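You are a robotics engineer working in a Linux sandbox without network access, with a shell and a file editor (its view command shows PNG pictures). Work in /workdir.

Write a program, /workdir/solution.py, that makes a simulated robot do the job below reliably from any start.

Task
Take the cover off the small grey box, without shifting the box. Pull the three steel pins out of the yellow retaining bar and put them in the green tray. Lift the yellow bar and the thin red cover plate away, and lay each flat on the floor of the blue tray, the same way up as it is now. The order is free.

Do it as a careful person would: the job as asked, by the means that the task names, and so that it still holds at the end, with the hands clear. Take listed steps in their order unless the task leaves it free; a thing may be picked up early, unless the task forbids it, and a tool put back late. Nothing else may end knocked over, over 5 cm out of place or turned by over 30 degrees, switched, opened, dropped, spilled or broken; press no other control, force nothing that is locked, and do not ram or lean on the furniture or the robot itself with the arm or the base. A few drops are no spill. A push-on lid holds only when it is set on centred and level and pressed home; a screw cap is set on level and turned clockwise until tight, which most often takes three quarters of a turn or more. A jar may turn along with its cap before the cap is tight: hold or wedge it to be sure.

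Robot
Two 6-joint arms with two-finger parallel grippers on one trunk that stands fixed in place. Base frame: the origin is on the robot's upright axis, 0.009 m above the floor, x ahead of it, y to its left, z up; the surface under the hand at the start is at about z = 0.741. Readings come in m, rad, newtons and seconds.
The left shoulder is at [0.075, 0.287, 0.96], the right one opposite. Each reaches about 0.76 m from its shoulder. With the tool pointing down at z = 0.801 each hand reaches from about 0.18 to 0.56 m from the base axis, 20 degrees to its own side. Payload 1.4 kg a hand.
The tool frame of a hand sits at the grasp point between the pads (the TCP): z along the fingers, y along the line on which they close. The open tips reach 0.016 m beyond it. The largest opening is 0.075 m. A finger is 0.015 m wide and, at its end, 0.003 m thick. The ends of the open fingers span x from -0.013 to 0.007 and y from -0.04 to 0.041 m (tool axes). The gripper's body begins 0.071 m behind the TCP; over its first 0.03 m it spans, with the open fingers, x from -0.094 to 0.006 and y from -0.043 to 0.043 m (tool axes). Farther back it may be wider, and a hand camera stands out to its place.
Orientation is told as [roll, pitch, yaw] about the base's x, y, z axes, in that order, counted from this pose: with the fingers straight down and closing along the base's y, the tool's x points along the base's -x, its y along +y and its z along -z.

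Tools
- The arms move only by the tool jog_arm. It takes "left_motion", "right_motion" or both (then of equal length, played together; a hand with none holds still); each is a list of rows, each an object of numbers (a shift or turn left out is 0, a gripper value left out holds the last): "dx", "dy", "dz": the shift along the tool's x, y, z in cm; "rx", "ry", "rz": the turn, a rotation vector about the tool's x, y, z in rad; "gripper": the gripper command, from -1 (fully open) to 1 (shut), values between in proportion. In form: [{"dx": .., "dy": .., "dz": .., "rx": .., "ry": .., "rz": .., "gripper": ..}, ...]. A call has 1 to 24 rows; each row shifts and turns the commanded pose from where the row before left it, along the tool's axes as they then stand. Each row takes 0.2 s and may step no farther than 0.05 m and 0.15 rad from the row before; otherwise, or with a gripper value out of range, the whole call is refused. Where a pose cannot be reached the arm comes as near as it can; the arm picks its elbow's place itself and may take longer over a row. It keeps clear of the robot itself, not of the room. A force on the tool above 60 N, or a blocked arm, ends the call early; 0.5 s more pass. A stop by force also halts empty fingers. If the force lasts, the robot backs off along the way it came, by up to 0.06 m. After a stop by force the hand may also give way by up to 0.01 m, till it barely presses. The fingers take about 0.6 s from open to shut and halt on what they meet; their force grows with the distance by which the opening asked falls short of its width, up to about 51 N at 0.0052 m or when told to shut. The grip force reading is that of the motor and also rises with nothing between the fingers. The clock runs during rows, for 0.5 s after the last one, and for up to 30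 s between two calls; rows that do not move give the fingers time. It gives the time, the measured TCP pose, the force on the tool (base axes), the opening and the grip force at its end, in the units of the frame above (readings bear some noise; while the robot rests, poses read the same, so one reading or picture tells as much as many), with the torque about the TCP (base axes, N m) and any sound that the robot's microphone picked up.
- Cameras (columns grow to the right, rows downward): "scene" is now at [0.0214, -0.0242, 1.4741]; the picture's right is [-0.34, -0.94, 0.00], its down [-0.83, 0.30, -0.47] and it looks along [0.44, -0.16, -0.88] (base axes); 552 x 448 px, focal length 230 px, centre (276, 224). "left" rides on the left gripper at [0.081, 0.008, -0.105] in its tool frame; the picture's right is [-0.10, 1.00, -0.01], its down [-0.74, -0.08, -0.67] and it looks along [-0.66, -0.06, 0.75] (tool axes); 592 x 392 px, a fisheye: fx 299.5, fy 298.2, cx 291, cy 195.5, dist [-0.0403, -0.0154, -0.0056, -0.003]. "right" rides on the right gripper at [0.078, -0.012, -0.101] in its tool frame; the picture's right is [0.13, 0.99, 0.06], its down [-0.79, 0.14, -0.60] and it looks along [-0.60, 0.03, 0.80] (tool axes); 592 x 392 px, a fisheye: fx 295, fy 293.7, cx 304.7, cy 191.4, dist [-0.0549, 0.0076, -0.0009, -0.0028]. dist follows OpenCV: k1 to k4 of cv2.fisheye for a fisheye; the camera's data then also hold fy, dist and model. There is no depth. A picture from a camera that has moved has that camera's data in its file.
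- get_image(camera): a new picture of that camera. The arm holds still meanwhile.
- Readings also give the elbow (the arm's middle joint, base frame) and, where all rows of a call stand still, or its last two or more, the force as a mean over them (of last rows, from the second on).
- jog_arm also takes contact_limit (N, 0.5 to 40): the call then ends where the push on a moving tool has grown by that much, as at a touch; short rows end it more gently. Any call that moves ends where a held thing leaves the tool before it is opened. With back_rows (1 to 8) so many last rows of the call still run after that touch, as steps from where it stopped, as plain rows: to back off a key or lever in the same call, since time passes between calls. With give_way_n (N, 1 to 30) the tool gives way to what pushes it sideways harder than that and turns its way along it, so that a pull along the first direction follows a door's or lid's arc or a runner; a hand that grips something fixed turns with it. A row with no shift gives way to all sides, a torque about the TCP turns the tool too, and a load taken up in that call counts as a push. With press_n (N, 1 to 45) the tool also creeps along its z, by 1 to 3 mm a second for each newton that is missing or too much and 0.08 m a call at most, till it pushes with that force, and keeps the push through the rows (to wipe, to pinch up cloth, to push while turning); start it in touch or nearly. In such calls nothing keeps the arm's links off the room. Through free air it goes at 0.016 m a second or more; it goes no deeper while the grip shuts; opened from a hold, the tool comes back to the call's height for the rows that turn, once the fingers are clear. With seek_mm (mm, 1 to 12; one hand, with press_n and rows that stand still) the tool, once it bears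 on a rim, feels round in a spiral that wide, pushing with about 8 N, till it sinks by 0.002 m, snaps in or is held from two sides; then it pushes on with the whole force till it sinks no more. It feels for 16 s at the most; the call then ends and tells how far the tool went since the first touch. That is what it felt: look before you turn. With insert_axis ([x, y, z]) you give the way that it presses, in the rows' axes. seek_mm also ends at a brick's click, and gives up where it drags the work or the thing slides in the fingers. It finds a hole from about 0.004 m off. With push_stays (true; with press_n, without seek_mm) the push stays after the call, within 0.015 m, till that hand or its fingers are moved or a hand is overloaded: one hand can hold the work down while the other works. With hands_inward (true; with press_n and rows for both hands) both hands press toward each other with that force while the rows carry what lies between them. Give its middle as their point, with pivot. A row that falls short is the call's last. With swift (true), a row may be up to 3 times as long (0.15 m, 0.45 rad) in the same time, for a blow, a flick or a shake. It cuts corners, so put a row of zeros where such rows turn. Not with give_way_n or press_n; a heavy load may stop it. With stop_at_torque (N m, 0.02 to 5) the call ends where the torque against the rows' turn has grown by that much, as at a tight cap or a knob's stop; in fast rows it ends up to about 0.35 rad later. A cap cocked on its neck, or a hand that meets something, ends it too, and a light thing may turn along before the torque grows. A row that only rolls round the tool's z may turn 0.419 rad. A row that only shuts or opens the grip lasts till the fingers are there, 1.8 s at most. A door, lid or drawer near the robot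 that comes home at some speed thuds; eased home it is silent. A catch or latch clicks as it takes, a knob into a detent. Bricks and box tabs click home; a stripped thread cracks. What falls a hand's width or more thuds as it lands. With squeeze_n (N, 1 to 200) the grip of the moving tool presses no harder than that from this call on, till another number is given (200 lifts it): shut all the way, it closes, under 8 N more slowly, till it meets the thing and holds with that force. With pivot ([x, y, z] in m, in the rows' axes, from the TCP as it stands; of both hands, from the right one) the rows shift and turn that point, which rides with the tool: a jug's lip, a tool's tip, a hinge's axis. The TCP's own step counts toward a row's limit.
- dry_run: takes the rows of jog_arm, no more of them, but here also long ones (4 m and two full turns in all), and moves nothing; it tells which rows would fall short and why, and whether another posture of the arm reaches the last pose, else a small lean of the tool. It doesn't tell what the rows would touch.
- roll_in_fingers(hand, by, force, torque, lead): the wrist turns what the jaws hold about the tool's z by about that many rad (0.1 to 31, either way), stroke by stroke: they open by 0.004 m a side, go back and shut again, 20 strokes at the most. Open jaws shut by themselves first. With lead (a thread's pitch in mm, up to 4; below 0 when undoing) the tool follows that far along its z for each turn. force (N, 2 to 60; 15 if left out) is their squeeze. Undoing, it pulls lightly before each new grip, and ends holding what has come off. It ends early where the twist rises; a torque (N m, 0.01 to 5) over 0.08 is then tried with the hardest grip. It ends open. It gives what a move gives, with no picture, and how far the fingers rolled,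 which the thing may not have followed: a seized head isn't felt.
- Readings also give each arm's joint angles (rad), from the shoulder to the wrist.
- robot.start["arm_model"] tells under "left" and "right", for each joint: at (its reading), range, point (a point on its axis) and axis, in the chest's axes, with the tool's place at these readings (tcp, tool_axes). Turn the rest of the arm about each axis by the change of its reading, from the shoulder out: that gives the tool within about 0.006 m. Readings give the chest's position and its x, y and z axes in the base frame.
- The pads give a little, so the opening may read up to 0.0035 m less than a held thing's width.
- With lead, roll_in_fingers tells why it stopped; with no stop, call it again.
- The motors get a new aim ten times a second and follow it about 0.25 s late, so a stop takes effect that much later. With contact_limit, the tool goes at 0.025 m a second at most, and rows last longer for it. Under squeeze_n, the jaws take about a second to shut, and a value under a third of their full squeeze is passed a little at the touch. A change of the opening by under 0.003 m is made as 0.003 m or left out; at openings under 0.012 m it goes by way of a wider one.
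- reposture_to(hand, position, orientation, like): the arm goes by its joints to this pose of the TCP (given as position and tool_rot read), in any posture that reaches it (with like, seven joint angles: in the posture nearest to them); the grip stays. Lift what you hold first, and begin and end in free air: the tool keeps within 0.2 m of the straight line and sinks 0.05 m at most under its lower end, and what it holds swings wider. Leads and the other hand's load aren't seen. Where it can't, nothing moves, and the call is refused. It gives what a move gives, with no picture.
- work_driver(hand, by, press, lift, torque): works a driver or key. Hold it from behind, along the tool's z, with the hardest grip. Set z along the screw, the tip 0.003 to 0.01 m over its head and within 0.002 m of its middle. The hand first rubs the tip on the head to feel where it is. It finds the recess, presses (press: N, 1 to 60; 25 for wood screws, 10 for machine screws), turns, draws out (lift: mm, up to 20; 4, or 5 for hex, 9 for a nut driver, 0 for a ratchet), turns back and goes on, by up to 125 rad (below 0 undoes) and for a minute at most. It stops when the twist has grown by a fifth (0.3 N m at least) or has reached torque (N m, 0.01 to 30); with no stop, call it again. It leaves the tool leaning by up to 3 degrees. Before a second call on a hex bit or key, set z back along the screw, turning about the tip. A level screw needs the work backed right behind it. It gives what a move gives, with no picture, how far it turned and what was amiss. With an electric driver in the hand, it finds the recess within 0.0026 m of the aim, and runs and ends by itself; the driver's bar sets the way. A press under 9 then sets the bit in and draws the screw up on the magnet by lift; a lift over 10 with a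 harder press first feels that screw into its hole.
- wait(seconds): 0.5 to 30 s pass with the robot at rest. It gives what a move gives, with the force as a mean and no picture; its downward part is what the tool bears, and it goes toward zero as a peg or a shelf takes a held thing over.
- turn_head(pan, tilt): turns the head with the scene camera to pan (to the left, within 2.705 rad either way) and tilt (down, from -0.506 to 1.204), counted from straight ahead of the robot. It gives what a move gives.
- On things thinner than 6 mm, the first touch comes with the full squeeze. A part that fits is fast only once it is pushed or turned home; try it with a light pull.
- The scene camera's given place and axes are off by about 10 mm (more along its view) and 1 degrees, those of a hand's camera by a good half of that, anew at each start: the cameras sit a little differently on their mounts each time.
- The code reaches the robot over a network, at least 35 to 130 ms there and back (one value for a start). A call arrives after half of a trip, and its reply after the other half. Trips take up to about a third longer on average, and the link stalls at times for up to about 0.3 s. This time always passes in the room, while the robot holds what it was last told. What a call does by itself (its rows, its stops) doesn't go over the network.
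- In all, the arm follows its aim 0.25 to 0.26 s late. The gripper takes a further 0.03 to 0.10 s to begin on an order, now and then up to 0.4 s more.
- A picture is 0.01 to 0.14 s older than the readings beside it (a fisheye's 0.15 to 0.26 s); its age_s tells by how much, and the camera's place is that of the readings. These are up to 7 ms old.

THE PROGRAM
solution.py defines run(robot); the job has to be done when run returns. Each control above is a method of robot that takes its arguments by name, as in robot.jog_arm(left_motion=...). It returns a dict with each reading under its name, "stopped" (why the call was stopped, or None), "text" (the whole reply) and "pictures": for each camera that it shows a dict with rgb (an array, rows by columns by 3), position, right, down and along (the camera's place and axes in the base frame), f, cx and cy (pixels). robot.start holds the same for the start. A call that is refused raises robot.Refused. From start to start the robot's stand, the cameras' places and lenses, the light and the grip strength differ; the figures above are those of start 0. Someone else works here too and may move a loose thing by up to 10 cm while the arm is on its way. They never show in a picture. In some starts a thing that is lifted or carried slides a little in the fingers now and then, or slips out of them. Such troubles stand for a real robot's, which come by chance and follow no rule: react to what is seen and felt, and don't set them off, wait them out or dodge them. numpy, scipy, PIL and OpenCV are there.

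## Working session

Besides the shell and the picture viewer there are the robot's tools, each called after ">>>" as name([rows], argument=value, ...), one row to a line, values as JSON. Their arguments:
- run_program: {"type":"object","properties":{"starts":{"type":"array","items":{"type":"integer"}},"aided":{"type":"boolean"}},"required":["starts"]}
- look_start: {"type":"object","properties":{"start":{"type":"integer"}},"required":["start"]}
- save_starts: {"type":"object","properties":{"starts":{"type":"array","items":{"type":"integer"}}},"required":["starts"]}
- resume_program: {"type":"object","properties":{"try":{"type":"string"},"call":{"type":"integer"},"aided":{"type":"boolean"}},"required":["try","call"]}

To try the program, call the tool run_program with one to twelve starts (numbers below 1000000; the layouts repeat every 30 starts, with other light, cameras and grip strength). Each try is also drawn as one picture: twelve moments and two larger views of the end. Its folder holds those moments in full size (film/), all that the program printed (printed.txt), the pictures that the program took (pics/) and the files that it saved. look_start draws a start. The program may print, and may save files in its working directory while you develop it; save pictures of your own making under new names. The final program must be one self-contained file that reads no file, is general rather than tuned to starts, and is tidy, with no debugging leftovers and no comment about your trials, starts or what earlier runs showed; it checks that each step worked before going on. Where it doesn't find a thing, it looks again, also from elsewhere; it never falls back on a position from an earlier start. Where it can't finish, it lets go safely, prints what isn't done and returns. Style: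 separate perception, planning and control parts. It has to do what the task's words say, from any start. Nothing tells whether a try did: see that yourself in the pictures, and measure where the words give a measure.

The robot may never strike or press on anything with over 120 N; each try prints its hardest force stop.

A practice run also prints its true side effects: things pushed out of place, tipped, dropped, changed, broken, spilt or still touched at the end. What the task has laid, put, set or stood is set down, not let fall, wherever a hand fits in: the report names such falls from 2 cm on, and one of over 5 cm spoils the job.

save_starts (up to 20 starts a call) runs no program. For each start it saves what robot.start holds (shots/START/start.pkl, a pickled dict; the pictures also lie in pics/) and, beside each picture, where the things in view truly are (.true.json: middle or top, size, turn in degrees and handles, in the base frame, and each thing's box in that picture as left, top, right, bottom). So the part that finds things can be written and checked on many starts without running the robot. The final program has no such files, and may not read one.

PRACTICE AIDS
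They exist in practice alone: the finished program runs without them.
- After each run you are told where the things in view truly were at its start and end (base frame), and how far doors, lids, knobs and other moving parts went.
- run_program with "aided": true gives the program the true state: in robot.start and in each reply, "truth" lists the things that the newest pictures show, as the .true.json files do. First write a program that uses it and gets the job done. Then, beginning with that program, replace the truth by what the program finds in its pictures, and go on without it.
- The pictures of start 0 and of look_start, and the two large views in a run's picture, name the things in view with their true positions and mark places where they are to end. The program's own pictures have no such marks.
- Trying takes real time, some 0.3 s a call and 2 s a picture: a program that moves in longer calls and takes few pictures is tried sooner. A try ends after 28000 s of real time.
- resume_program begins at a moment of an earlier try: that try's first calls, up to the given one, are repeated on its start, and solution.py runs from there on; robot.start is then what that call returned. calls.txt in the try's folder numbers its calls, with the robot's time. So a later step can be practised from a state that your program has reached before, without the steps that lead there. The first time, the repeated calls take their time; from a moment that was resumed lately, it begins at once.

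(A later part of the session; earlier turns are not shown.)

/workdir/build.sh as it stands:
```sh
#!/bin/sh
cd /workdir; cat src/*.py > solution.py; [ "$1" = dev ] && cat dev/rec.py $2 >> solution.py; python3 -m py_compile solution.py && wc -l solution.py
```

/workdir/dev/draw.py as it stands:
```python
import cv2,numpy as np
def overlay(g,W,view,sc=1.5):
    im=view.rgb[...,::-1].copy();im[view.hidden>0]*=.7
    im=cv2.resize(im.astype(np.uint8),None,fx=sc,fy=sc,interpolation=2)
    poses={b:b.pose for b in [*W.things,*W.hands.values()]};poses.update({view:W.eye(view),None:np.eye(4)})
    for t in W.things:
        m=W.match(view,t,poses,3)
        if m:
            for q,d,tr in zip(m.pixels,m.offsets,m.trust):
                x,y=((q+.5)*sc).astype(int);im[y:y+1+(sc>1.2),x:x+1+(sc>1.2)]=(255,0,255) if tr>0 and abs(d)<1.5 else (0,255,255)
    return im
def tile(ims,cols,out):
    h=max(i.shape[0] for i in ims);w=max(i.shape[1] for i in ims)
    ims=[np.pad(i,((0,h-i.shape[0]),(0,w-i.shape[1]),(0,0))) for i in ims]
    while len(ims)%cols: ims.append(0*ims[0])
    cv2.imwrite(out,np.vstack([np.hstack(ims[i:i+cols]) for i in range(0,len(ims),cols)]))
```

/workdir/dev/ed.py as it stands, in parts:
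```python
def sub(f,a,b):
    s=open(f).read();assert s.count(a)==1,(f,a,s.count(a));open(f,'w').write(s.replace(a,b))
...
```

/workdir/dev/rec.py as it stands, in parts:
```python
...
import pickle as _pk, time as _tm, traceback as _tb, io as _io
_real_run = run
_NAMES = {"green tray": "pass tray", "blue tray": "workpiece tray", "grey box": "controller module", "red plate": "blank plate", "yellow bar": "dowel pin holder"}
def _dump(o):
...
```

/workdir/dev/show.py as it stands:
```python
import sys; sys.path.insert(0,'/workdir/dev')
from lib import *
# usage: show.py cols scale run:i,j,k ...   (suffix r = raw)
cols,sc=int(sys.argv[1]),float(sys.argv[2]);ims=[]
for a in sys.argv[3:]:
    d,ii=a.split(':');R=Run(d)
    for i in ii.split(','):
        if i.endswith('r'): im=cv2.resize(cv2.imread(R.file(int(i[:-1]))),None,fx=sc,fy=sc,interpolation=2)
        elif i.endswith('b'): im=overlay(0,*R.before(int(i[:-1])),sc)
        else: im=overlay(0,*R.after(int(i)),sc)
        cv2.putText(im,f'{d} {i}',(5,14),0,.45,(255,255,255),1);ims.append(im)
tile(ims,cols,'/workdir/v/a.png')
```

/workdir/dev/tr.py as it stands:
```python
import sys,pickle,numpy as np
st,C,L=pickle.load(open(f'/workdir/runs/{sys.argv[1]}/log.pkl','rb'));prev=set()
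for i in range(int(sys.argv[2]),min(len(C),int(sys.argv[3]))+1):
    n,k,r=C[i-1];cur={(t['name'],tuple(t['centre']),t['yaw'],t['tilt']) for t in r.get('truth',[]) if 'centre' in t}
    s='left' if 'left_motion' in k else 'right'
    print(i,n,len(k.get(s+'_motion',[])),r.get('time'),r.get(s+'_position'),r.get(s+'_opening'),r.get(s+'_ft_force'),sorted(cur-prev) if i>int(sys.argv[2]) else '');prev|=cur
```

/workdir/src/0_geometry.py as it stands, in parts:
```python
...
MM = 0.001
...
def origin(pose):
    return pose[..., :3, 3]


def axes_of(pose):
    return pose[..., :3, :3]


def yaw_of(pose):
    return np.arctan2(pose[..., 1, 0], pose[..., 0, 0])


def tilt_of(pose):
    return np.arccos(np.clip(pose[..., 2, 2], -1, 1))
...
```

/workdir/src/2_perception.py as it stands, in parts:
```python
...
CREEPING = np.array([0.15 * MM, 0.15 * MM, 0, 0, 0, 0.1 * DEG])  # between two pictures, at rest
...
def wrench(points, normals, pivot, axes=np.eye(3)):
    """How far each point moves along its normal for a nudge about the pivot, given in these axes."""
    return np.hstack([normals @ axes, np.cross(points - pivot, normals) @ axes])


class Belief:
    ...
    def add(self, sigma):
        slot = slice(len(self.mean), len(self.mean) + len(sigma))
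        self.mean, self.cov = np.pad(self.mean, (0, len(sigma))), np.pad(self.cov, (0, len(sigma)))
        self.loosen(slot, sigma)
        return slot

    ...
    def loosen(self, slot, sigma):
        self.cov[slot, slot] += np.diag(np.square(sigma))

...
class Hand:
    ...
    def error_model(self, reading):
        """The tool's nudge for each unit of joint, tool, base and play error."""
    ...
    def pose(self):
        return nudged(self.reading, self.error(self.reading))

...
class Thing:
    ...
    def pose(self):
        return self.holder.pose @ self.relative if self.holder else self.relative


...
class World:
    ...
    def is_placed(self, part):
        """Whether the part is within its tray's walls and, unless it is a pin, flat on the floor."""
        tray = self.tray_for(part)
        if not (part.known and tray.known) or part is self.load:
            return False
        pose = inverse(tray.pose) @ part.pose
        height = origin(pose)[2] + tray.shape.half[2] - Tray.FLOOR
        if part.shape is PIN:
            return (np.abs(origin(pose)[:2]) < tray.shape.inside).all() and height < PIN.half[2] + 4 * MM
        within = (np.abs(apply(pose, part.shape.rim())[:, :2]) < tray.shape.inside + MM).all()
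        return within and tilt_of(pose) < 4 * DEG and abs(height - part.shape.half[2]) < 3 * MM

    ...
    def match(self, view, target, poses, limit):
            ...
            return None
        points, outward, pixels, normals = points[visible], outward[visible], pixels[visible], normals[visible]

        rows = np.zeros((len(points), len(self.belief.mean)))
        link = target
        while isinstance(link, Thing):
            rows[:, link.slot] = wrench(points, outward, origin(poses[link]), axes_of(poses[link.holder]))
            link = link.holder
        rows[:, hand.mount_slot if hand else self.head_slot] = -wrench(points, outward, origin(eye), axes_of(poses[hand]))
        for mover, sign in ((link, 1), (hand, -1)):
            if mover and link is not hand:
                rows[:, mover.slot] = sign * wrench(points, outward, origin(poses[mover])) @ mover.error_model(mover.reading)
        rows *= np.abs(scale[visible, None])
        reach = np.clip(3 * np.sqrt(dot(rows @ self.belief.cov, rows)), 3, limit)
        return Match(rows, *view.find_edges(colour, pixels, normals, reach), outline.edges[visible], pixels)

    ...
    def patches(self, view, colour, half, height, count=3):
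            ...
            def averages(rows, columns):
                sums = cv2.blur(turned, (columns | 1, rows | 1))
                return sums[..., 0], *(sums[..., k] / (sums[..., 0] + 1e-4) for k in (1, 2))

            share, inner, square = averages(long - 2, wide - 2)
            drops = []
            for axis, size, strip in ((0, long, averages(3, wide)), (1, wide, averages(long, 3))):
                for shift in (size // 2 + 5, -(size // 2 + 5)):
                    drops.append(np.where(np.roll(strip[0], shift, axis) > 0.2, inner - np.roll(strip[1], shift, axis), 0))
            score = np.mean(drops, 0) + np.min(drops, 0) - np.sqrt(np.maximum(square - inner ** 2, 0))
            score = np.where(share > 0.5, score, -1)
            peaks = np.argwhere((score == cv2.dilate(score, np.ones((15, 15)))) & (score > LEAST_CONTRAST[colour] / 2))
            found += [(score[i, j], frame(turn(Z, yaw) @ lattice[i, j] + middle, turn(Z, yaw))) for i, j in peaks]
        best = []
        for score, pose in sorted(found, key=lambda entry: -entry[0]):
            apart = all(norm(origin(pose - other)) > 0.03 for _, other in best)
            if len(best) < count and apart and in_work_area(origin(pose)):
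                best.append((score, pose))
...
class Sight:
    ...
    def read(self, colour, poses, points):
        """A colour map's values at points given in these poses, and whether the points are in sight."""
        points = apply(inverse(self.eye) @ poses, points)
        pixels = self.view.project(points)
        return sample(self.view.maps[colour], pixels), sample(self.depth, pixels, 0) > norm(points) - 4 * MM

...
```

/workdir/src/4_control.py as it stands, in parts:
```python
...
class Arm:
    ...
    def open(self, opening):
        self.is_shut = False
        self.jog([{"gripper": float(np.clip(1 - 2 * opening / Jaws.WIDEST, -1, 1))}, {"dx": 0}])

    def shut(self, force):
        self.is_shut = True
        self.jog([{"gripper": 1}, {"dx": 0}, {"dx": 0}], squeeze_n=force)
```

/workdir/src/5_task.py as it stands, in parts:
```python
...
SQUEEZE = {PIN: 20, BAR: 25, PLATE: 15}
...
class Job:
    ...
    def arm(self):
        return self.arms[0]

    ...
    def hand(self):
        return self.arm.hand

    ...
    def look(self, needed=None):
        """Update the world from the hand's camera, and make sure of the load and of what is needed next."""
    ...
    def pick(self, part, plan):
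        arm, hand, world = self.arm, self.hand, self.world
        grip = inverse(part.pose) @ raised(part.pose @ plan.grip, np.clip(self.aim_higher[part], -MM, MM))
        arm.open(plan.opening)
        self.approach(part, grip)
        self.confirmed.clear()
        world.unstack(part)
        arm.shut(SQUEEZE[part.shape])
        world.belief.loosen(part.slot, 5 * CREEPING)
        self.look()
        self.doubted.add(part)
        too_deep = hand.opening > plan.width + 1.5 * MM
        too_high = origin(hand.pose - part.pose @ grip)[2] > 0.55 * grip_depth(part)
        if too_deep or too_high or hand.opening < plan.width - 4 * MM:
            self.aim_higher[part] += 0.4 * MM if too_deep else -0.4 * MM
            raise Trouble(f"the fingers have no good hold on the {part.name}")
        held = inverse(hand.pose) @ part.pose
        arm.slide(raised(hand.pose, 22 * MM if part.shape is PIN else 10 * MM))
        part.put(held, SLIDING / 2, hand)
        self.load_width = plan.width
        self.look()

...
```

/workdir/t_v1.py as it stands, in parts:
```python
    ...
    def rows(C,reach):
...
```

```bash
cd /workdir && awk -F'[][ ]' '$2>=220' runs/022_start72/log.txt | cut -c1-260; OMP_NUM_THREADS=1 python3 dev/tr.py 022_start72 220 280 | cut -c1-200 | grep -v ' wait '
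```

```text
[223 t351] look 55 ['_dropping', 'place', 'look']  | gre:- blu:0.98/161 gre:- red:- yel:1.00/164 pin1:- pin2:- pin3:-
[223 t351] plan_pick red plate right cost 4.20 w 40/60 lean 35/35 head 43/43 grip [-4.1  0.  16.4] spot [36. 36. -1.] yaw 0 tilt 0 q3 1.40/0.74 cpu 0.1
[227 t359] look 56 ['pick', 'approach', 'look']  | gre:1.00/114 blu:0.98/124 gre:0.74/171 red:0.94/124 yel:1.00/140 pin1:0.88/69 pin2:0.88/60 pin3:0.95/41
[230 t363] look 57 ['pick', 'approach', 'look']  | gre:0.99/112 blu:0.94/142 gre:0.84/180 red:0.70/128 yel:1.00/148 pin1:0.89/72 pin2:0.82/60 pin3:0.86/43
[231 t366] STOPPED stopped in row 3 (right hand): the held thing left the tool; the commanded pose is now the measured one
[231 t366] shut [(0.023, 0.1)]
[232 t367] PRINT Trouble: stopped in row 3 (right hand): the held thing left the tool; the commanded pose is now the measured one
[239 t379] plan_pick red plate right cost 4.28 w 40/60 lean 40/40 head 43/44 grip [-5.4  0.  16.1] spot [36. 36. -1.] yaw 0 tilt 0 q3 1.53/0.99 cpu 0.1
[243 t384] SHIFTED ['red plate'] 621 727
[243 t384] look 58 ['pick', 'approach', 'look'] MISSING red plate | gre:0.96/115 blu:0.93/122 gre:0.61/175 red:0.27/124 yel:1.00/146 pin1:0.94/70 pin2:0.78/60 pin3:0.91/35
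[243 t384] PRINT Trouble: the red plate does not show where it was
[249 t394] SHIFTED hand 622 704
[249 t394] SHIFTED ['red plate'] 622 710
[249 t394] look 59 ['confirm', 'look_at', 'look']  | gre:0.99/112 blu:0.99/141 gre:0.94/120 red:0.95/88 yel:1.00/106 pin1:0.93/57 pin2:0.90/49 pin3:0.91/58
[249 t394] plan_pick red plate right cost 4.28 w 40/60 lean 35/35 head 43/44 grip [-4.1  0.  16.4] spot [36. 36. -1.] yaw 0 tilt 0 q3 1.39/0.74 cpu 0.1
[254 t402] look 60 ['pick', 'approach', 'look']  | gre:1.00/117 blu:0.96/141 gre:0.85/169 red:0.71/122 yel:1.00/142 pin1:0.87/69 pin2:0.88/58 pin3:0.96/69
[259 t408] look 61 ['pick', 'approach', 'look']  | gre:1.00/110 blu:0.92/143 gre:0.74/179 red:0.58/128 yel:1.00/150 pin1:0.92/72 pin2:0.70/60 pin3:0.87/39
[270 t423] look 62 ['pick', 'approach', 'look']  | gre:1.00/109 blu:0.92/144 gre:0.72/179 red:0.56/128 yel:1.00/150 pin1:0.91/69 pin2:0.78/60 pin3:0.84/43
[273 t426] look 63 ['pick', 'approach', 'look']  | gre:1.00/110 blu:0.96/144 gre:0.79/180 red:0.56/128 yel:1.00/150 pin1:0.90/70 pin2:0.77/60 pin3:0.95/39
[274 t430] shut [(0.0391, 13.5)]
[275 t430] look 64 ['take', 'pick', 'look']  | gre:1.00/109 blu:0.93/145 gre:0.76/155 red:0.57/72 yel:1.00/150 pin1:0.88/69 pin2:0.80/60 pin3:0.90/39
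[278 t433] look 65 ['take', 'pick', 'look']  | gre:0.98/117 blu:0.92/144 gre:0.84/129 red:0.84/77 yel:1.00/146 pin1:0.87/69 pin2:0.83/58 pin3:0.95/44
[278 t433] plan_place red plate right cost 2.61 w 40/40 lean 34/35 head 43/43 grip [-5.5 -0.2 18.2] spot [36. 36. -1.] yaw 0 tilt 0 q3 1.37/0.75 cpu 0.1
[281 t442] PRINT DROP red plate 0.87 [  15. -115.   34.]
[282 t443] PRINT Trouble: injected
[291 t458] look 66 ['search', 'look_at', 'look']  | gre:1.00/72 blu:1.00/214 gre:0.88/123 yel:1.00/142 pin1:0.95/42 pin2:0.89/38 pin3:0.95/40
[294 t462] look 67 ['search', 'look_at', 'look']  | gre:1.00/47 blu:0.99/168 gre:0.83/162 yel:1.00/130 pin1:- pin2:0.79/28 pin3:-
[297 t467] look 68 ['search', 'look_at', 'look']  | gre:1.00/13 blu:0.99/163 gre:1.00/154 yel:1.00/122 pin1:- pin2:- pin3:-
[297 t467] LOCATE red plate [601.2 -76.5   6.2] yaw 37 tilt 0 sure 2.0 cpu 2.0 [([0.599, -0.077, 0.757], -141.0, 0)]
[300 t475] look 69 ['search', 'look_at', 'look']  | gre:1.00/66 blu:1.00/174 gre:0.83/154 yel:1.00/151 pin1:0.96/46 pin2:0.93/42 pin3:0.92/24
[303 t480] look 70 ['search', 'look_at', 'look']  | gre:1.00/38 blu:0.99/162 gre:0.76/148 yel:1.00/146 pin1:- pin2:- pin3:-
[306 t485] look 71 ['search', 'look_at', 'look']  | gre:- blu:1.00/173 gre:0.89/117 yel:1.00/136 pin1:- pin2:- pin3:-
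[306 t485] LOCATE red plate [601.2 -77.6   6.2] yaw 37 tilt 0 sure 2.3 cpu 2.2 [([0.599, -0.077, 0.757], -141.0, 0)]
[306 t485] plan_pick red plate right NONE
[306 t485] plan_pick red plate left NONE
[306 t485] PRINT Trouble: no hand can get the red plate to its tray
[312 t498] look 72 ['search', 'look_at', 'look']  | gre:1.00/58 blu:1.00/209 gre:0.96/124 yel:0.99/134 pin1:0.89/38 pin2:0.85/34 pin3:0.88/24
[315 t503] look 73 ['search', 'look_at', 'look']  | gre:1.00/27 blu:1.00/177 gre:0.69/152 yel:1.00/136 pin1:- pin2:- pin3:-
[319 t509] look 74 ['search', 'look_at', 'look']  | gre:- blu:0.99/177 gre:0.91/104 yel:1.00/134 pin1:- pin2:- pin3:-
[319 t509] LOCATE red plate [601.2 -77.7   6.2] yaw -141 tilt 0 sure 2.0 cpu 1.9 [([0.599, -0.077, 0.757], -141.0, 0)]
[322 t517] look 75 ['search', 'look_at', 'look']  | gre:1.00/67 blu:1.00/176 gre:0.85/152 yel:1.00/152 pin1:0.98/46 pin2:0.93/40 pin3:0.87/23
[325 t522] look 76 ['search', 'look_at', 'look']  | gre:1.00/37 blu:0.99/162 gre:0.64/151 yel:1.00/148 pin1:- pin2:- pin3:-
[328 t526] look 77 ['search', 'look_at', 'look']  | gre:- blu:1.00/175 gre:0.98/121 yel:0.99/134 pin1:- pin2:- pin3:-
[328 t526] LOCATE red plate [601.5 -77.8   6.2] yaw -141 tilt 0 sure 2.2 cpu 2.2 [([0.599, -0.077, 0.757], -141.0, 0)]
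[328 t526] plan_pick red plate right NONE
[328 t526] plan_pick red plate left NONE
[328 t526] PRINT Trouble: no hand can get the red plate to its tray
[335 t544] PRINT Not done: the red plate was not seen lying properly in the blue tray.
[335 t544] cpu 48.521288186
220 jog_arm 12 349.2 [0.6198, -0.1287, 0.8068] 0.0326 [8.4, 3.8, -1.2] 
222 jog_arm 2 351.4 [0.6198, -0.1282, 0.8074] 0.0749 [4.3, 1.8, 0.0] []
223 get_image 0 None None None None []
224 jog_arm 2 353.1 [0.6189, -0.1278, 0.8073] 0.06 [0.2, -0.3, -0.4] []
225 jog_arm 21 357.9 [0.5117, -0.0133, 0.8447] 0.06 [-6.4, -4.5, -0.8] []
227 get_image 0 None None None None []
228 jog_arm 9 361.8 [0.5117, -0.0146, 0.8262] 0.06 [2.8, 3.2, -1.3] []
230 get_image 0 None None None None []
231 jog_arm 3 366.1 [0.5138, -0.0135, 0.8279] 0.023 [4.3, 2.4, -0.2] [('blank plate', (0.514, -0.012, 0.813), -137.0, 0)]
232 reposture_to 0 366.9 [0.5139, -0.0138, 0.8274] 0.011 [-4.5, -1.3, 0.7] []
233 jog_arm 2 368.9 [0.5136, -0.0133, 0.8277] 0.019 [0.0, 0.8, 1.0] []
234 jog_arm 12 371.8 [0.5144, -0.0125, 0.8576] 0.019 [-1.8, -0.7, -0.8] []
236 jog_arm 2 374.4 [0.5147, -0.0126, 0.8583] 0.0746 [-1.8, -1.4, -0.3] []
237 jog_arm 7 376.5 [0.5166, -0.0131, 0.8647] 0.0746 [-6.4, -3.5, -0.7] []
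240 jog_arm 2 380.4 [0.5154, -0.0125, 0.8648] 0.0598 [1.4, 0.7, -0.5] []
241 jog_arm 10 382.9 [0.5127, -0.0159, 0.8411] 0.0598 [1.0, 0.3, 1.6] []
243 get_image 0 None None None None []
244 jog_arm 12 387.9 [0.514, -0.0157, 0.8725] 0.0598 [1.7, 1.1, -0.5] []
246 jog_arm 2 389.9 [0.514, -0.0158, 0.8723] 0.0746 [0.7, -0.1, -0.4] []
247 jog_arm 11 392.9 [0.4801, -0.0233, 0.9046] 0.0746 [5.2, 3.0, 2.2] []
249 get_image 0 None None None None []
250 jog_arm 2 396.4 [0.4805, -0.0234, 0.9033] 0.0598 [2.7, 1.4, 1.3] []
251 jog_arm 13 399.5 [0.5096, -0.0186, 0.8375] 0.0598 [3.0, 1.0, 0.0] []
254 get_image 0 None None None None []
255 jog_arm 6 403.7 [0.515, -0.017, 0.8406] 0.0598 [-0.4, -0.4, 0.1] []
257 jog_arm 8 407.1 [0.5145, -0.0184, 0.8272] 0.0598 [5.9, 4.2, 0.2] []
259 get_image 0 None None None None []
260 jog_arm 6 410.5 [0.5119, -0.0206, 0.8232] 0.0598 [2.4, 1.5, -1.0] []
262 jog_arm 6 413.3 [0.5123, -0.0205, 0.8235] 0.0598 [-0.2, -0.5, 0.7] []
264 jog_arm 6 416.2 [0.5136, -0.0203, 0.8242] 0.0598 [1.6, 0.5, -0.1] []
266 jog_arm 6 419.0 [0.5133, -0.0204, 0.8242] 0.0598 [-2.0, 0.5, -0.8] []
268 jog_arm 6 421.8 [0.5131, -0.0203, 0.8251] 0.0598 [-3.6, -2.1, -1.0] []
270 get_image 0 None None None None []
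271 jog_arm 6 425.3 [0.514, -0.0193, 0.8256] 0.0598 [-1.6, -1.3, -0.7] []
273 get_image 0 None None None None []
274 jog_arm 3 429.6 [0.5139, -0.0198, 0.8258] 0.0391 [-1.3, -0.3, 0.4] []
275 get_image 0 None None None None []
276 jog_arm 7 432.2 [0.513, -0.0206, 0.8333] 0.0391 [3.2, 1.3, 0.3] [('blank plate', (0.513, -0.012, 0.82), -137.0, 0)]
278 get_image 0 None None None None []
279 jog_arm 24 439.0 [0.5573, -0.1012, 0.7996] 0.0391 [-7.0, -1.5, 0.4] [('blank plate', (0.558, -0.094, 0.787), -137.0, 0)]
280 jog_arm 8 441.1 [0.5987, -0.0863, 0.7989] 0.0391 [4.7, 1.5, -0.4] [('blank plate', (0.6, -0.081, 0.786), -137.0, 0)]
```

```bash
cd /workdir && OMP_NUM_THREADS=1 python3 dev/show.py 2 1.5 022_start72:57,58r,58,61
```

```text
(no output)
```

View /workdir/v/a.png

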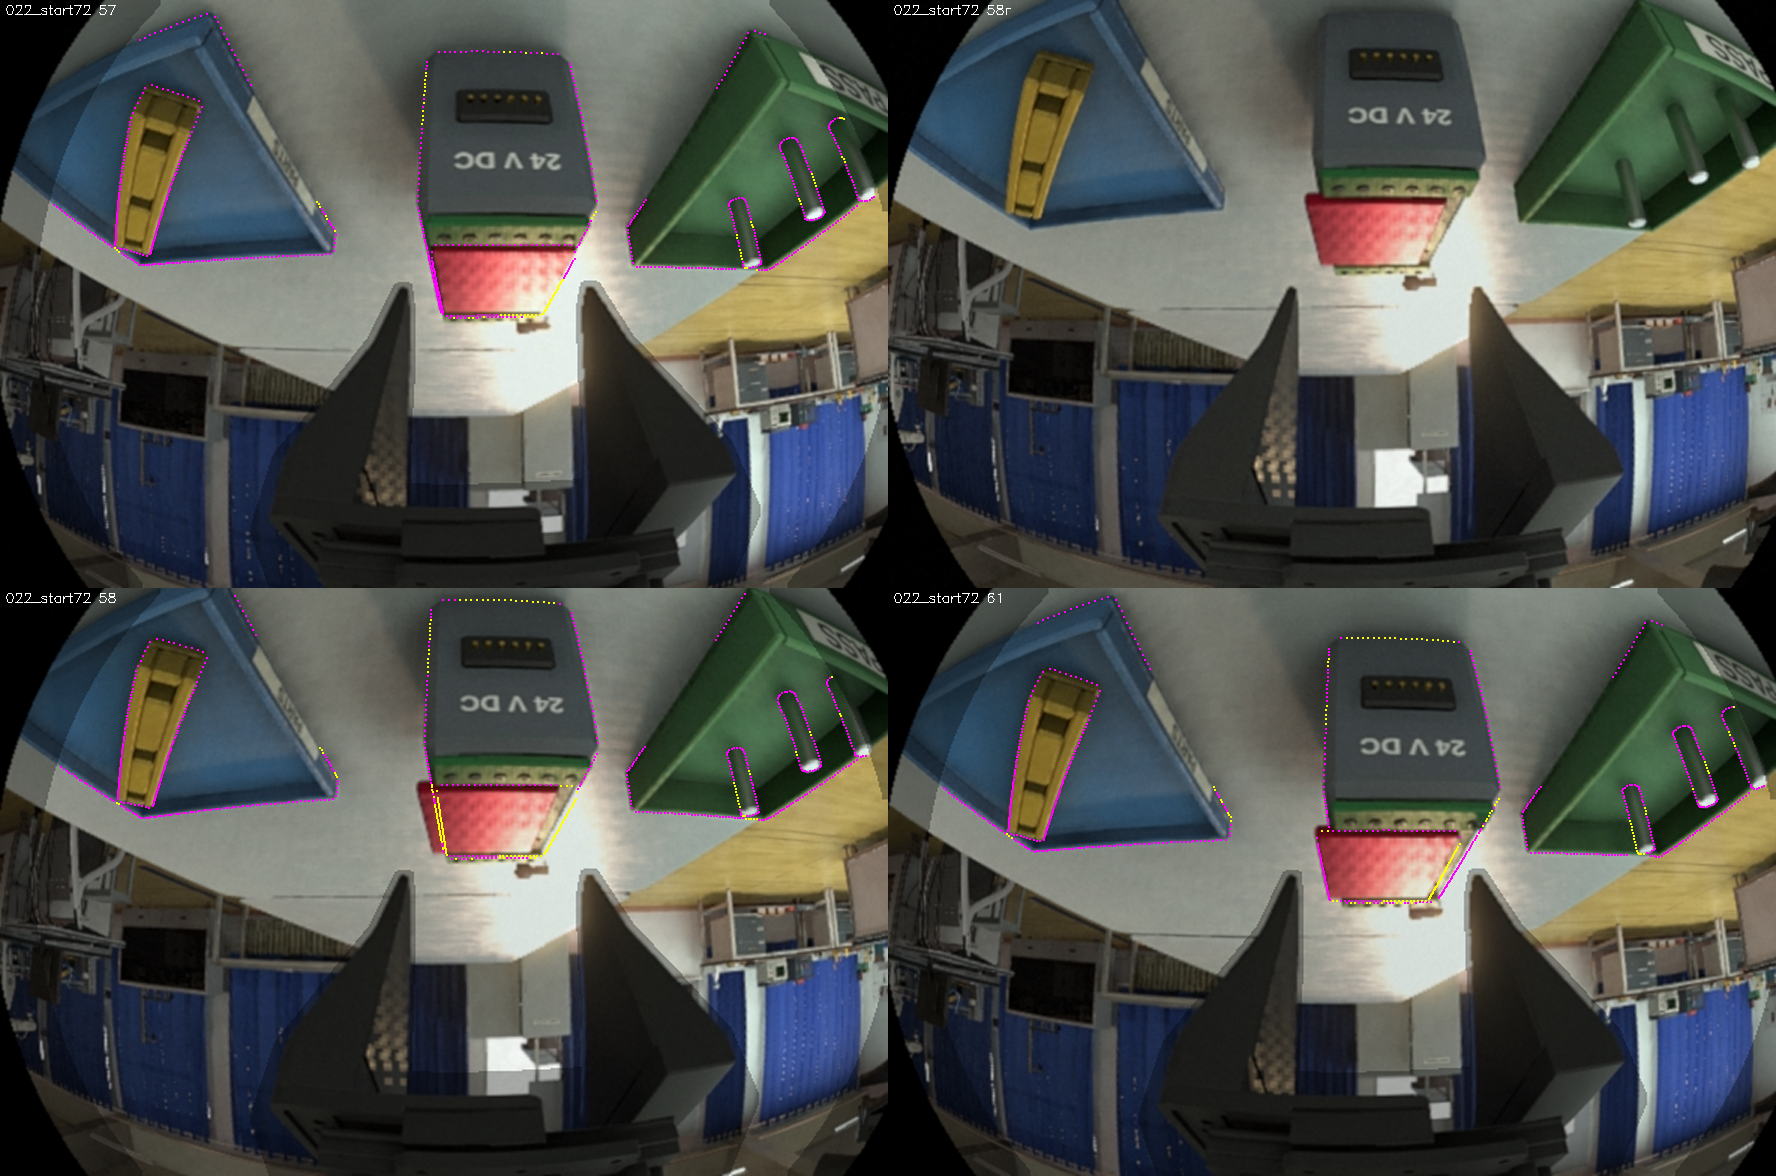

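```bash
cd /workdir && cat dev/ed.py && awk 'length>120 {print FILENAME": "FNR": "length}' src/*.py; python3 -m pyflakes --version 2>/dev/null; python3 - <<'E'
import ast,re,glob
src=''.join(open(f).read() for f in sorted(glob.glob('/workdir/src/*.py')))
t=ast.parse(src)
names=set()
for n in ast.walk(t):
    if isinstance(n,(ast.FunctionDef,ast.ClassDef)): names.add(n.name)
    elif isinstance(n,ast.Name) and isinstance(n.ctx,ast.Store): names.add(n.id)
    elif isinstance(n,ast.Attribute) and isinstance(n.ctx,ast.Store): names.add(n.attr)
for n in sorted(names):
    if len(re.findall(r'\b'+n+r'\b',src))<2: print('unused',n)
for f in ast.walk(t):
    if isinstance(f,ast.FunctionDef):
        st={n.id for n in ast.walk(f) if isinstance(n,ast.Name) and isinstance(n.ctx,ast.Store)}|{a.arg for a in f.args.args}
        ld={n.id for n in ast.walk(f) if isinstance(n,ast.Name) and isinstance(n.ctx,ast.Load)}
        u=st-ld-{'_','self'}
        if u: print(f.name,u)
E
```

```text
def sub(f,a,b):
    s=open(f).read();assert s.count(a)==1,(f,a,s.count(a));open(f,'w').write(s.replace(a,b))
def between(f,a,b,new):
    s=open(f).read();i=s.index(a);j=s.index(b,i) if b else len(s);open(f,'w').write(s[:i]+new+s[j:])
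G,S,P,L,C,T=['/workdir/src/'+n+'.py' for n in('0_geometry','1_shapes','2_perception','3_planning','4_control','5_task')]
src/2_perception.py: 373: 122
src/2_perception.py: 376: 125
src/2_perception.py: 464: 123
unused __call__
unused run
unused yaw_of
straights {'eyes'}
```

```bash
cd /workdir && rm -rf src_bak2 && cp -r src src_bak2 && python3 - <<'E'
import sys; sys.path.insert(0,'dev')
from ed import *
sub(P,"""        rows[:, hand.mount_slot if hand else self.head_slot] = -wrench(points, outward, origin(eye), axes_of(poses[hand]))
""","""        camera_slot = hand.mount_slot if hand else self.head_slot
        rows[:, camera_slot] = -wrench(points, outward, origin(eye), axes_of(poses[hand]))
""")
sub(P,"""                rows[:, mover.slot] = sign * wrench(points, outward, origin(poses[mover])) @ mover.error_model(mover.reading)
""","""                effect = sign * wrench(points, outward, origin(poses[mover]))
                rows[:, mover.slot] = effect @ mover.error_model(mover.reading)
""")
sub(P,"""                    drops.append(np.where(np.roll(strip[0], shift, axis) > 0.2, inner - np.roll(strip[1], shift, axis), 0))
""","""                    outer_share, outer = (np.roll(layer, shift, axis) for layer in strip[:2])
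                    drops.append(np.where(outer_share > 0.2, inner - outer, 0))
""")
sub(P,"< tray.shape.inside + MM).all()","< tray.shape.inside + 3 * MM).all()")
sub(G,'''def yaw_of(pose):
    return np.arctan2(pose[..., 1, 0], pose[..., 0, 0])


''','')
sub(T,"""        arm.shut(SQUEEZE[part.shape])
        world.belief.loosen(part.slot, 5 * CREEPING)
        self.look()
        self.doubted.add(part)
""","""        try:
            arm.shut(SQUEEZE[part.shape])
            world.belief.loosen(part.slot, 5 * CREEPING)
            self.look()
        finally:  # should the grip fail from here on, the part may have been moved
            self.doubted.add(part)
""")
s=open('dev/rec.py').read()
if 'def yaw_of' not in s:
    open('dev/rec.py','w').write(s.replace("_real_run = run","_real_run = run\ndef yaw_of(pose): return np.arctan2(pose[..., 1, 0], pose[..., 0, 0])"))
E
grep -n "yaw_of\|import" dev/lib.py | head; ./build.sh dev
```

```text
1:import sys,pickle,time,glob,io,os,json
3:from draw import *
1825 solution.py
```

```bash
cd /workdir && ./build.sh && grep -n "truth\|pickle\|open(" solution.py | head -20
```

```text
1741 solution.py
1412:    def open(self, opening):
1466:            self.arm.open(self.hand.opening + MM + RELEASE_PLAY)
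1468:        self.arm.open(Jaws.WIDEST)
1610:        arm.open(plan.opening)
```

>>> run_program(starts=[120,121,122,123,124,125,126,127,128,129,130,131])

```text
start 120: the program ran to its end; ended at 292 s after 187 calls; force stops 0; side effects: none; picture: runs/023_start120/film.png
truly, at the start (base frame, m): dowel pin middle [0.485, 0.026, 0.827], turned -129.0 degrees; pass tray top [0.348, 0.063, 0.745], turned -39.0 degrees; dowel pin middle [0.45, -0.018, 0.827], turned -129.0 degrees; dowel pin middle [0.415, -0.061, 0.827], turned -129.0 degrees; dowel pin holder middle [0.45, -0.018, 0.813], turned -129.0 degrees; workpiece tray top [0.575, -0.117, 0.745], turned -129.0 degrees; blank plate middle [0.45, -0.018, 0.803], turned -129.0 degrees; controller module middle [0.45, -0.018, 0.771], turned -39.0 degrees; pass tray middle [0.348, 0.063, 0.753], turned -39.0 degrees; workpiece tray middle [0.575, -0.117, 0.748], turned -129.0 degrees
truly, at the end (base frame, m): dowel pin middle [0.369, 0.089, 0.763], turned -129.0 degrees; pass tray top [0.348, 0.063, 0.745], turned -39.0 degrees; dowel pin middle [0.339, 0.01, 0.763], turned -158.0 degrees; dowel pin middle [0.335, 0.044, 0.763], turned -128.0 degrees; dowel pin holder middle [0.578, -0.115, 0.753], turned -174.0 degrees; workpiece tray top [0.575, -0.117, 0.745], turned -129.0 degrees; blank plate middle [0.574, -0.168, 0.747], turned 157.0 degrees; controller module middle [0.45, -0.018, 0.771], turned -39.0 degrees; pass tray middle [0.348, 0.063, 0.753], turned -39.0 degrees; cap screw middle [0.586, 0.215, 0.748], turned -123.0 degrees
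Done: the pins are in the green tray, and the bar and the plate lie flat in the blue tray.

start 121: the program ran to its end; ended at 347 s after 208 calls; force stops 0; side effects: none; picture: runs/023_start121/film.png
truly, at the start (base frame, m): dowel pin middle [0.515, 0.025, 0.827], turned -93.0 degrees; pass tray top [0.383, -0.024, 0.745], turned -3.0 degrees; dowel pin middle [0.513, -0.031, 0.827], turned -93.0 degrees; dowel pin middle [0.51, -0.087, 0.827], turned -93.0 degrees; dowel pin holder middle [0.513, -0.031, 0.813], turned -93.0 degrees; workpiece tray top [0.672, -0.039, 0.745], turned -93.0 degrees; blank plate middle [0.513, -0.031, 0.803], turned -93.0 degrees; controller module middle [0.513, -0.031, 0.771], turned -3.0 degrees; pass tray middle [0.383, -0.024, 0.754], turned -3.0 degrees; cap screw middle [0.468, 0.123, 0.748], turned -124.0 degrees; workpiece tray middle [0.672, -0.039, 0.748], turned -93.0 degrees
truly, at the end (base frame, m): dowel pin middle [0.391, 0.006, 0.763], turned -97.0 degrees; pass tray top [0.383, -0.024, 0.745], turned -3.0 degrees; dowel pin middle [0.36, -0.007, 0.763], turned -92.0 degrees; dowel pin middle [0.38, -0.048, 0.763], turned 150.0 degrees; dowel pin holder middle [0.674, -0.046, 0.753], turned -138.0 degrees; workpiece tray top [0.673, -0.039, 0.745], turned -93.0 degrees; blank plate middle [0.644, -0.011, 0.747], turned -123.0 degrees; controller module middle [0.513, -0.031, 0.771], turned -3.0 degrees; cap screw middle [0.468, 0.123, 0.748], turned -124.0 degrees; pass tray middle [0.383, -0.024, 0.754], turned -3.0 degrees
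Trouble: the blue tray does not show where it was
Done: the pins are in the green tray, and the bar and the plate lie flat in the blue tray.

start 122: the program ran to its end; ended at 690 s after 386 calls; force stops 0; side effects: none; picture: runs/023_start122/film.png
truly, at the start (base frame, m): dowel pin middle [0.559, 0.078, 0.837], turned -131.0 degrees; pass tray top [0.424, 0.12, 0.755], turned -41.0 degrees; dowel pin middle [0.523, 0.035, 0.837], turned -131.0 degrees; dowel pin middle [0.486, -0.007, 0.837], turned -131.0 degrees; dowel pin holder middle [0.523, 0.035, 0.823], turned -131.0 degrees; workpiece tray top [0.644, -0.069, 0.755], turned -131.0 degrees; blank plate middle [0.523, 0.035, 0.813], turned -131.0 degrees; controller module middle [0.523, 0.035, 0.781], turned -41.0 degrees; pass tray middle [0.424, 0.12, 0.763], turned -41.0 degrees; cap screw middle [0.648, 0.291, 0.758], turned -88.0 degrees; workpiece tray middle [0.644, -0.069, 0.758], turned -131.0 degrees
truly, at the end (base frame, m): dowel pin middle [0.452, 0.137, 0.773], turned -132.0 degrees; pass tray top [0.424, 0.12, 0.755], turned -41.0 degrees; dowel pin middle [0.377, 0.104, 0.773], turned -132.0 degrees; dowel pin middle [0.411, 0.102, 0.773], turned -131.0 degrees; dowel pin holder middle [0.646, -0.069, 0.763], turned -171.0 degrees; workpiece tray top [0.644, -0.069, 0.755], turned -131.0 degrees; blank plate middle [0.523, 0.035, 0.813], turned -131.0 degrees; controller module middle [0.523, 0.035, 0.781], turned -41.0 degrees; pass tray middle [0.424, 0.12, 0.763], turned -41.0 degrees; cap screw middle [0.648, 0.291, 0.758], turned -88.0 degrees
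Trouble: the red plate does not show where it was
Trouble: the red plate does not show where it was
Trouble: the red plate does not show where it was
Trouble: the red plate does not show where it was
Trouble: not found: red plate
Trouble: not found: red plate
Not done: the red plate was not seen lying properly in the blue tray.

start 123: the program ran to its end; ended at 425 s after 255 calls; force stops 0; side effects: none; picture: runs/023_start123/film.png
truly, at the start (base frame, m): dowel pin middle [0.532, -0.037, 0.83], turned -139.0 degrees; pass tray top [0.405, 0.025, 0.748], turned -49.0 degrees; dowel pin middle [0.49, -0.074, 0.83], turned -139.0 degrees; dowel pin middle [0.447, -0.11, 0.83], turned -139.0 degrees; dowel pin holder middle [0.49, -0.074, 0.816], turned -139.0 degrees; workpiece tray top [0.594, -0.195, 0.748], turned -139.0 degrees; blank plate middle [0.49, -0.074, 0.806], turned -139.0 degrees; controller module middle [0.49, -0.074, 0.774], turned -49.0 degrees; pass tray middle [0.405, 0.025, 0.757], turned -49.0 degrees; workpiece tray middle [0.594, -0.195, 0.751], turned -139.0 degrees; cap screw middle [0.593, 0.157, 0.752], turned -111.0 degrees
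truly, at the end (base frame, m): dowel pin middle [0.435, 0.039, 0.766], turned -140.0 degrees; pass tray top [0.405, 0.025, 0.748], turned -49.0 degrees; dowel pin middle [0.385, -0.025, 0.766], turned -169.0 degrees; dowel pin middle [0.386, 0.009, 0.766], turned -139.0 degrees; dowel pin holder middle [0.591, -0.197, 0.756], turned 176.0 degrees; workpiece tray top [0.594, -0.195, 0.748], turned -139.0 degrees; blank plate middle [0.614, -0.147, 0.75], turned -49.0 degrees; controller module middle [0.49, -0.074, 0.774], turned -49.0 degrees; workpiece tray middle [0.594, -0.195, 0.751], turned -139.0 degrees; pass tray middle [0.405, 0.025, 0.757], turned -49.0 degrees; cap screw middle [0.593, 0.157, 0.752], turned -111.0 degrees
Trouble: the blue tray does not show where it was
Trouble: stopped in row 24 (right hand): the held thing left the tool; the commanded pose is now the measured one
Done: the pins are in the green tray, and the bar and the plate lie flat in the blue tray.
Not checked: the plate slipped out on the way, and its two faces look alike.

start 124: the program ran to its end; ended at 326 s after 211 calls; force stops 0; side effects: none; picture: runs/023_start124/film.png
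truly, at the start (base frame, m): dowel pin middle [0.527, 0.034, 0.83], turned -129.0 degrees; pass tray top [0.39, 0.073, 0.748], turned -39.0 degrees; dowel pin middle [0.456, -0.053, 0.83], turned -129.0 degrees; dowel pin holder middle [0.491, -0.009, 0.816], turned -129.0 degrees; workpiece tray top [0.616, -0.11, 0.748], turned -129.0 degrees; blank plate middle [0.491, -0.009, 0.806], turned -129.0 degrees; controller module middle [0.491, -0.009, 0.774], turned -39.0 degrees; pass tray middle [0.39, 0.073, 0.757], turned -39.0 degrees; cap screw middle [0.609, 0.254, 0.751], turned -95.0 degrees; workpiece tray middle [0.616, -0.11, 0.751], turned -129.0 degrees
truly, at the end (base frame, m): dowel pin middle [0.415, 0.091, 0.766], turned -129.0 degrees; pass tray top [0.391, 0.073, 0.748], turned -39.0 degrees; dowel pin middle [0.375, 0.094, 0.766], turned -129.0 degrees; dowel pin middle [0.374, 0.056, 0.766], turned -129.0 degrees; dowel pin holder middle [0.612, -0.114, 0.756], turned -174.0 degrees; workpiece tray top [0.616, -0.11, 0.748], turned -129.0 degrees; blank plate middle [0.61, -0.06, 0.75], turned -129.0 degrees; controller module middle [0.491, -0.009, 0.774], turned -39.0 degrees; pass tray middle [0.391, 0.073, 0.757], turned -39.0 degrees; cap screw middle [0.609, 0.254, 0.751], turned -95.0 degrees
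Done: the pins are in the green tray, and the bar and the plate lie flat in the blue tray.

start 125: the program ran to its end; ended at 316 s after 200 calls; force stops 0; side effects: none; picture: runs/023_start125/film.png
truly, at the start (base frame, m): dowel pin middle [0.522, 0.058, 0.831], turned -132.0 degrees; pass tray top [0.388, 0.102, 0.749], turned -42.0 degrees; dowel pin middle [0.485, 0.016, 0.831], turned -132.0 degrees; dowel pin holder middle [0.485, 0.016, 0.817], turned -132.0 degrees; workpiece tray top [0.604, -0.09, 0.749], turned -132.0 degrees; blank plate middle [0.485, 0.016, 0.807], turned -132.0 degrees; controller module middle [0.485, 0.016, 0.775], turned -42.0 degrees; pass tray middle [0.388, 0.102, 0.757], turned -42.0 degrees; cap screw middle [0.562, 0.263, 0.752], turned -163.0 degrees; workpiece tray middle [0.604, -0.09, 0.752], turned -132.0 degrees
truly, at the end (base frame, m): dowel pin middle [0.404, 0.118, 0.767], turned -132.0 degrees; pass tray top [0.388, 0.102, 0.749], turned -42.0 degrees; dowel pin middle [0.374, 0.051, 0.767], turned -132.0 degrees; dowel pin middle [0.361, 0.085, 0.767], turned -131.0 degrees; dowel pin holder middle [0.6, -0.095, 0.757], turned -177.0 degrees; workpiece tray top [0.604, -0.09, 0.749], turned -132.0 degrees; blank plate middle [0.601, -0.042, 0.751], turned -132.0 degrees; controller module middle [0.485, 0.016, 0.775], turned -42.0 degrees; pass tray middle [0.388, 0.102, 0.757], turned -42.0 degrees; cap screw middle [0.562, 0.263, 0.752], turned -163.0 degrees
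Done: the pins are in the green tray, and the bar and the plate lie flat in the blue tray.

start 126: the program ran to its end; ended at 324 s after 210 calls; force stops 0; side effects: none; picture: runs/023_start126/film.png
truly, at the start (base frame, m): dowel pin middle [0.517, -0.009, 0.833], turned -139.0 degrees; pass tray top [0.389, 0.051, 0.751], turned -49.0 degrees; dowel pin middle [0.433, -0.083, 0.833], turned -139.0 degrees; dowel pin holder middle [0.475, -0.046, 0.819], turned -139.0 degrees; workpiece tray top [0.581, -0.167, 0.751], turned -139.0 degrees; blank plate middle [0.475, -0.046, 0.809], turned -139.0 degrees; controller module middle [0.475, -0.046, 0.777], turned -49.0 degrees; pass tray middle [0.389, 0.051, 0.759], turned -49.0 degrees; workpiece tray middle [0.581, -0.167, 0.754], turned -139.0 degrees; cap screw middle [0.595, 0.121, 0.754], turned -114.0 degrees
truly, at the end (base frame, m): dowel pin middle [0.415, 0.072, 0.769], turned -139.0 degrees; pass tray top [0.389, 0.051, 0.751], turned -49.0 degrees; dowel pin middle [0.34, 0.039, 0.769], turned -108.0 degrees; dowel pin middle [0.372, 0.034, 0.769], turned -140.0 degrees; dowel pin holder middle [0.578, -0.172, 0.759], turned 176.0 degrees; workpiece tray top [0.581, -0.167, 0.751], turned -139.0 degrees; blank plate middle [0.584, -0.117, 0.753], turned -138.0 degrees; controller module middle [0.475, -0.046, 0.777], turned -49.0 degrees; pass tray middle [0.389, 0.051, 0.759], turned -49.0 degrees; workpiece tray middle [0.581, -0.167, 0.754], turned -139.0 degrees
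Done: the pins are in the green tray, and the bar and the plate lie flat in the blue tray.

start 127: the program ran to its end; ended at 328 s after 218 calls; force stops 0; side effects: none; picture: runs/023_start127/film.png
truly, at the start (base frame, m): dowel pin middle [0.541, 0.029, 0.834], turned -134.0 degrees; pass tray top [0.409, 0.079, 0.752], turned -44.0 degrees; dowel pin middle [0.463, -0.051, 0.834], turned -134.0 degrees; dowel pin holder middle [0.502, -0.011, 0.82], turned -134.0 degrees; workpiece tray top [0.617, -0.123, 0.752], turned -134.0 degrees; blank plate middle [0.502, -0.011, 0.81], turned -134.0 degrees; controller module middle [0.502, -0.011, 0.778], turned -44.0 degrees; pass tray middle [0.409, 0.079, 0.76], turned -44.0 degrees; workpiece tray middle [0.617, -0.123, 0.755], turned -134.0 degrees; cap screw middle [0.629, 0.177, 0.755], turned 172.0 degrees
truly, at the end (base frame, m): dowel pin middle [0.432, 0.101, 0.77], turned -135.0 degrees; pass tray top [0.409, 0.079, 0.752], turned -44.0 degrees; dowel pin middle [0.357, 0.065, 0.77], turned -165.0 degrees; dowel pin middle [0.392, 0.063, 0.77], turned -134.0 degrees; dowel pin holder middle [0.615, -0.126, 0.76], turned -179.0 degrees; workpiece tray top [0.617, -0.123, 0.752], turned -134.0 degrees; blank plate middle [0.617, -0.075, 0.754], turned -135.0 degrees; controller module middle [0.502, -0.011, 0.778], turned -44.0 degrees; pass tray middle [0.409, 0.079, 0.76], turned -44.0 degrees
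Done: the pins are in the green tray, and the bar and the plate lie flat in the blue tray.

start 128: the program ran to its end; ended at 341 s after 206 calls; force stops 0; side effects: none; picture: runs/023_start128/film.png
truly, at the start (base frame, m): dowel pin middle [0.518, -0.04, 0.831], turned -140.0 degrees; pass tray top [0.392, 0.024, 0.749], turned -50.0 degrees; dowel pin middle [0.475, -0.076, 0.831], turned -140.0 degrees; dowel pin middle [0.431, -0.112, 0.831], turned -140.0 degrees; dowel pin holder middle [0.475, -0.076, 0.817], turned -140.0 degrees; workpiece tray top [0.576, -0.2, 0.749], turned -140.0 degrees; blank plate middle [0.475, -0.076, 0.807], turned -140.0 degrees; controller module middle [0.475, -0.076, 0.775], turned -50.0 degrees; pass tray middle [0.392, 0.024, 0.757], turned -50.0 degrees; workpiece tray middle [0.576, -0.2, 0.752], turned -140.0 degrees
truly, at the end (base frame, m): dowel pin middle [0.425, 0.037, 0.767], turned -141.0 degrees; pass tray top [0.392, 0.024, 0.749], turned -50.0 degrees; dowel pin middle [0.338, 0.012, 0.767], turned 99.0 degrees; dowel pin middle [0.374, 0.01, 0.767], turned -140.0 degrees; dowel pin holder middle [0.579, -0.201, 0.757], turned -179.0 degrees; workpiece tray top [0.576, -0.2, 0.749], turned -140.0 degrees; blank plate middle [0.572, -0.251, 0.751], turned -156.0 degrees; controller module middle [0.475, -0.076, 0.775], turned -50.0 degrees; workpiece tray middle [0.576, -0.2, 0.752], turned -140.0 degrees; pass tray middle [0.392, 0.024, 0.757], turned -50.0 degrees
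Trouble: the yellow bar does not show where it was
Done: the pins are in the green tray, and the bar and the plate lie flat in the blue tray.

start 129: the program ran to its end; ended at 370 s after 226 calls; force stops 0; side effects: none; picture: runs/023_start129/film.png
truly, at the start (base frame, m): dowel pin middle [0.533, -0.013, 0.842], turned -140.0 degrees; pass tray top [0.406, 0.051, 0.76], turned -50.0 degrees; dowel pin middle [0.49, -0.049, 0.842], turned -140.0 degrees; dowel pin middle [0.447, -0.085, 0.842], turned -140.0 degrees; dowel pin holder middle [0.49, -0.049, 0.828], turned -140.0 degrees; workpiece tray top [0.593, -0.171, 0.76], turned -140.0 degrees; blank plate middle [0.49, -0.049, 0.818], turned -140.0 degrees; controller module middle [0.49, -0.049, 0.786], turned -50.0 degrees; workpiece tray middle [0.593, -0.171, 0.763], turned -140.0 degrees; pass tray middle [0.406, 0.051, 0.768], turned -50.0 degrees
truly, at the end (base frame, m): dowel pin middle [0.431, 0.072, 0.778], turned -140.0 degrees; pass tray top [0.406, 0.051, 0.76], turned -50.0 degrees; dowel pin middle [0.36, 0.042, 0.778], turned -143.0 degrees; dowel pin middle [0.389, 0.034, 0.778], turned -140.0 degrees; dowel pin holder middle [0.593, -0.171, 0.768], turned 180.0 degrees; workpiece tray top [0.593, -0.171, 0.76], turned -140.0 degrees; blank plate middle [0.588, -0.221, 0.762], turned -155.0 degrees; controller module middle [0.49, -0.049, 0.786], turned -50.0 degrees; pass tray middle [0.406, 0.051, 0.768], turned -50.0 degrees; cap screw middle [0.549, 0.147, 0.763], turned -89.0 degrees; workpiece tray middle [0.593, -0.171, 0.763], turned -140.0 degrees
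Trouble: stopped in row 13 (right hand): the held thing left the tool; the commanded pose is now the measured one
Done: the pins are in the green tray, and the bar and the plate lie flat in the blue tray.
Not checked: the plate slipped out on the way, and its two faces look alike.

start 130: the program ran to its end; ended at 300 s after 183 calls; force stops 0; side effects: none; picture: runs/023_start130/film.png
truly, at the start (base frame, m): dowel pin middle [0.563, 0.058, 0.845], turned -133.0 degrees; pass tray top [0.43, 0.107, 0.763], turned -43.0 degrees; dowel pin middle [0.525, 0.017, 0.845], turned -133.0 degrees; dowel pin middle [0.487, -0.023, 0.845], turned -133.0 degrees; dowel pin holder middle [0.525, 0.017, 0.831], turned -133.0 degrees; workpiece tray top [0.641, -0.092, 0.763], turned -133.0 degrees; blank plate middle [0.525, 0.017, 0.821], turned -133.0 degrees; controller module middle [0.525, 0.017, 0.789], turned -43.0 degrees; pass tray middle [0.43, 0.107, 0.771], turned -43.0 degrees; workpiece tray middle [0.641, -0.092, 0.766], turned -133.0 degrees; cap screw middle [0.563, 0.199, 0.766], turned -154.0 degrees
truly, at the end (base frame, m): dowel pin middle [0.449, 0.125, 0.781], turned -133.0 degrees; pass tray top [0.43, 0.107, 0.763], turned -43.0 degrees; dowel pin middle [0.389, 0.085, 0.781], turned -134.0 degrees; dowel pin middle [0.414, 0.089, 0.781], turned -133.0 degrees; dowel pin holder middle [0.639, -0.099, 0.771], turned -179.0 degrees; workpiece tray top [0.641, -0.092, 0.763], turned -133.0 degrees; blank plate middle [0.642, -0.045, 0.765], turned -133.0 degrees; controller module middle [0.525, 0.017, 0.789], turned -43.0 degrees; pass tray middle [0.43, 0.107, 0.771], turned -43.0 degrees; cap screw middle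 [0.563, 0.199, 0.766], turned -154.0 degrees
Done: the pins are in the green tray, and the bar and the plate lie flat in the blue tray.

start 131: the program ran to its end; ended at 311 s after 204 calls; force stops 0; side effects: none; picture: runs/023_start131/film.png
truly, at the start (base frame, m): dowel pin middle [0.505, 0.05, 0.832], turned -130.0 degrees; pass tray top [0.369, 0.091, 0.75], turned -40.0 degrees; dowel pin middle [0.433, -0.036, 0.832], turned -130.0 degrees; dowel pin holder middle [0.469, 0.007, 0.818], turned -130.0 degrees; workpiece tray top [0.592, -0.096, 0.75], turned -130.0 degrees; blank plate middle [0.469, 0.007, 0.808], turned -130.0 degrees; controller module middle [0.469, 0.007, 0.776], turned -40.0 degrees; pass tray middle [0.369, 0.091, 0.758], turned -40.0 degrees; cap screw middle [0.575, 0.185, 0.753], turned -154.0 degrees; workpiece tray middle [0.592, -0.096, 0.753], turned -130.0 degrees
truly, at the end (base frame, m): dowel pin middle [0.395, 0.11, 0.768], turned -130.0 degrees; pass tray top [0.369, 0.091, 0.75], turned -40.0 degrees; dowel pin middle [0.326, 0.066, 0.768], turned -130.0 degrees; dowel pin middle [0.356, 0.074, 0.768], turned -130.0 degrees; dowel pin holder middle [0.589, -0.099, 0.758], turned -175.0 degrees; workpiece tray top [0.592, -0.096, 0.75], turned -130.0 degrees; blank plate middle [0.586, -0.047, 0.752], turned -130.0 degrees; controller module middle [0.469, 0.007, 0.776], turned -40.0 degrees; pass tray middle [0.369, 0.091, 0.758], turned -40.0 degrees; cap screw middle [0.575, 0.185, 0.753], turned -154.0 degrees
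Done: the pins are in the green tray, and the bar and the plate lie flat in the blue tray.
```

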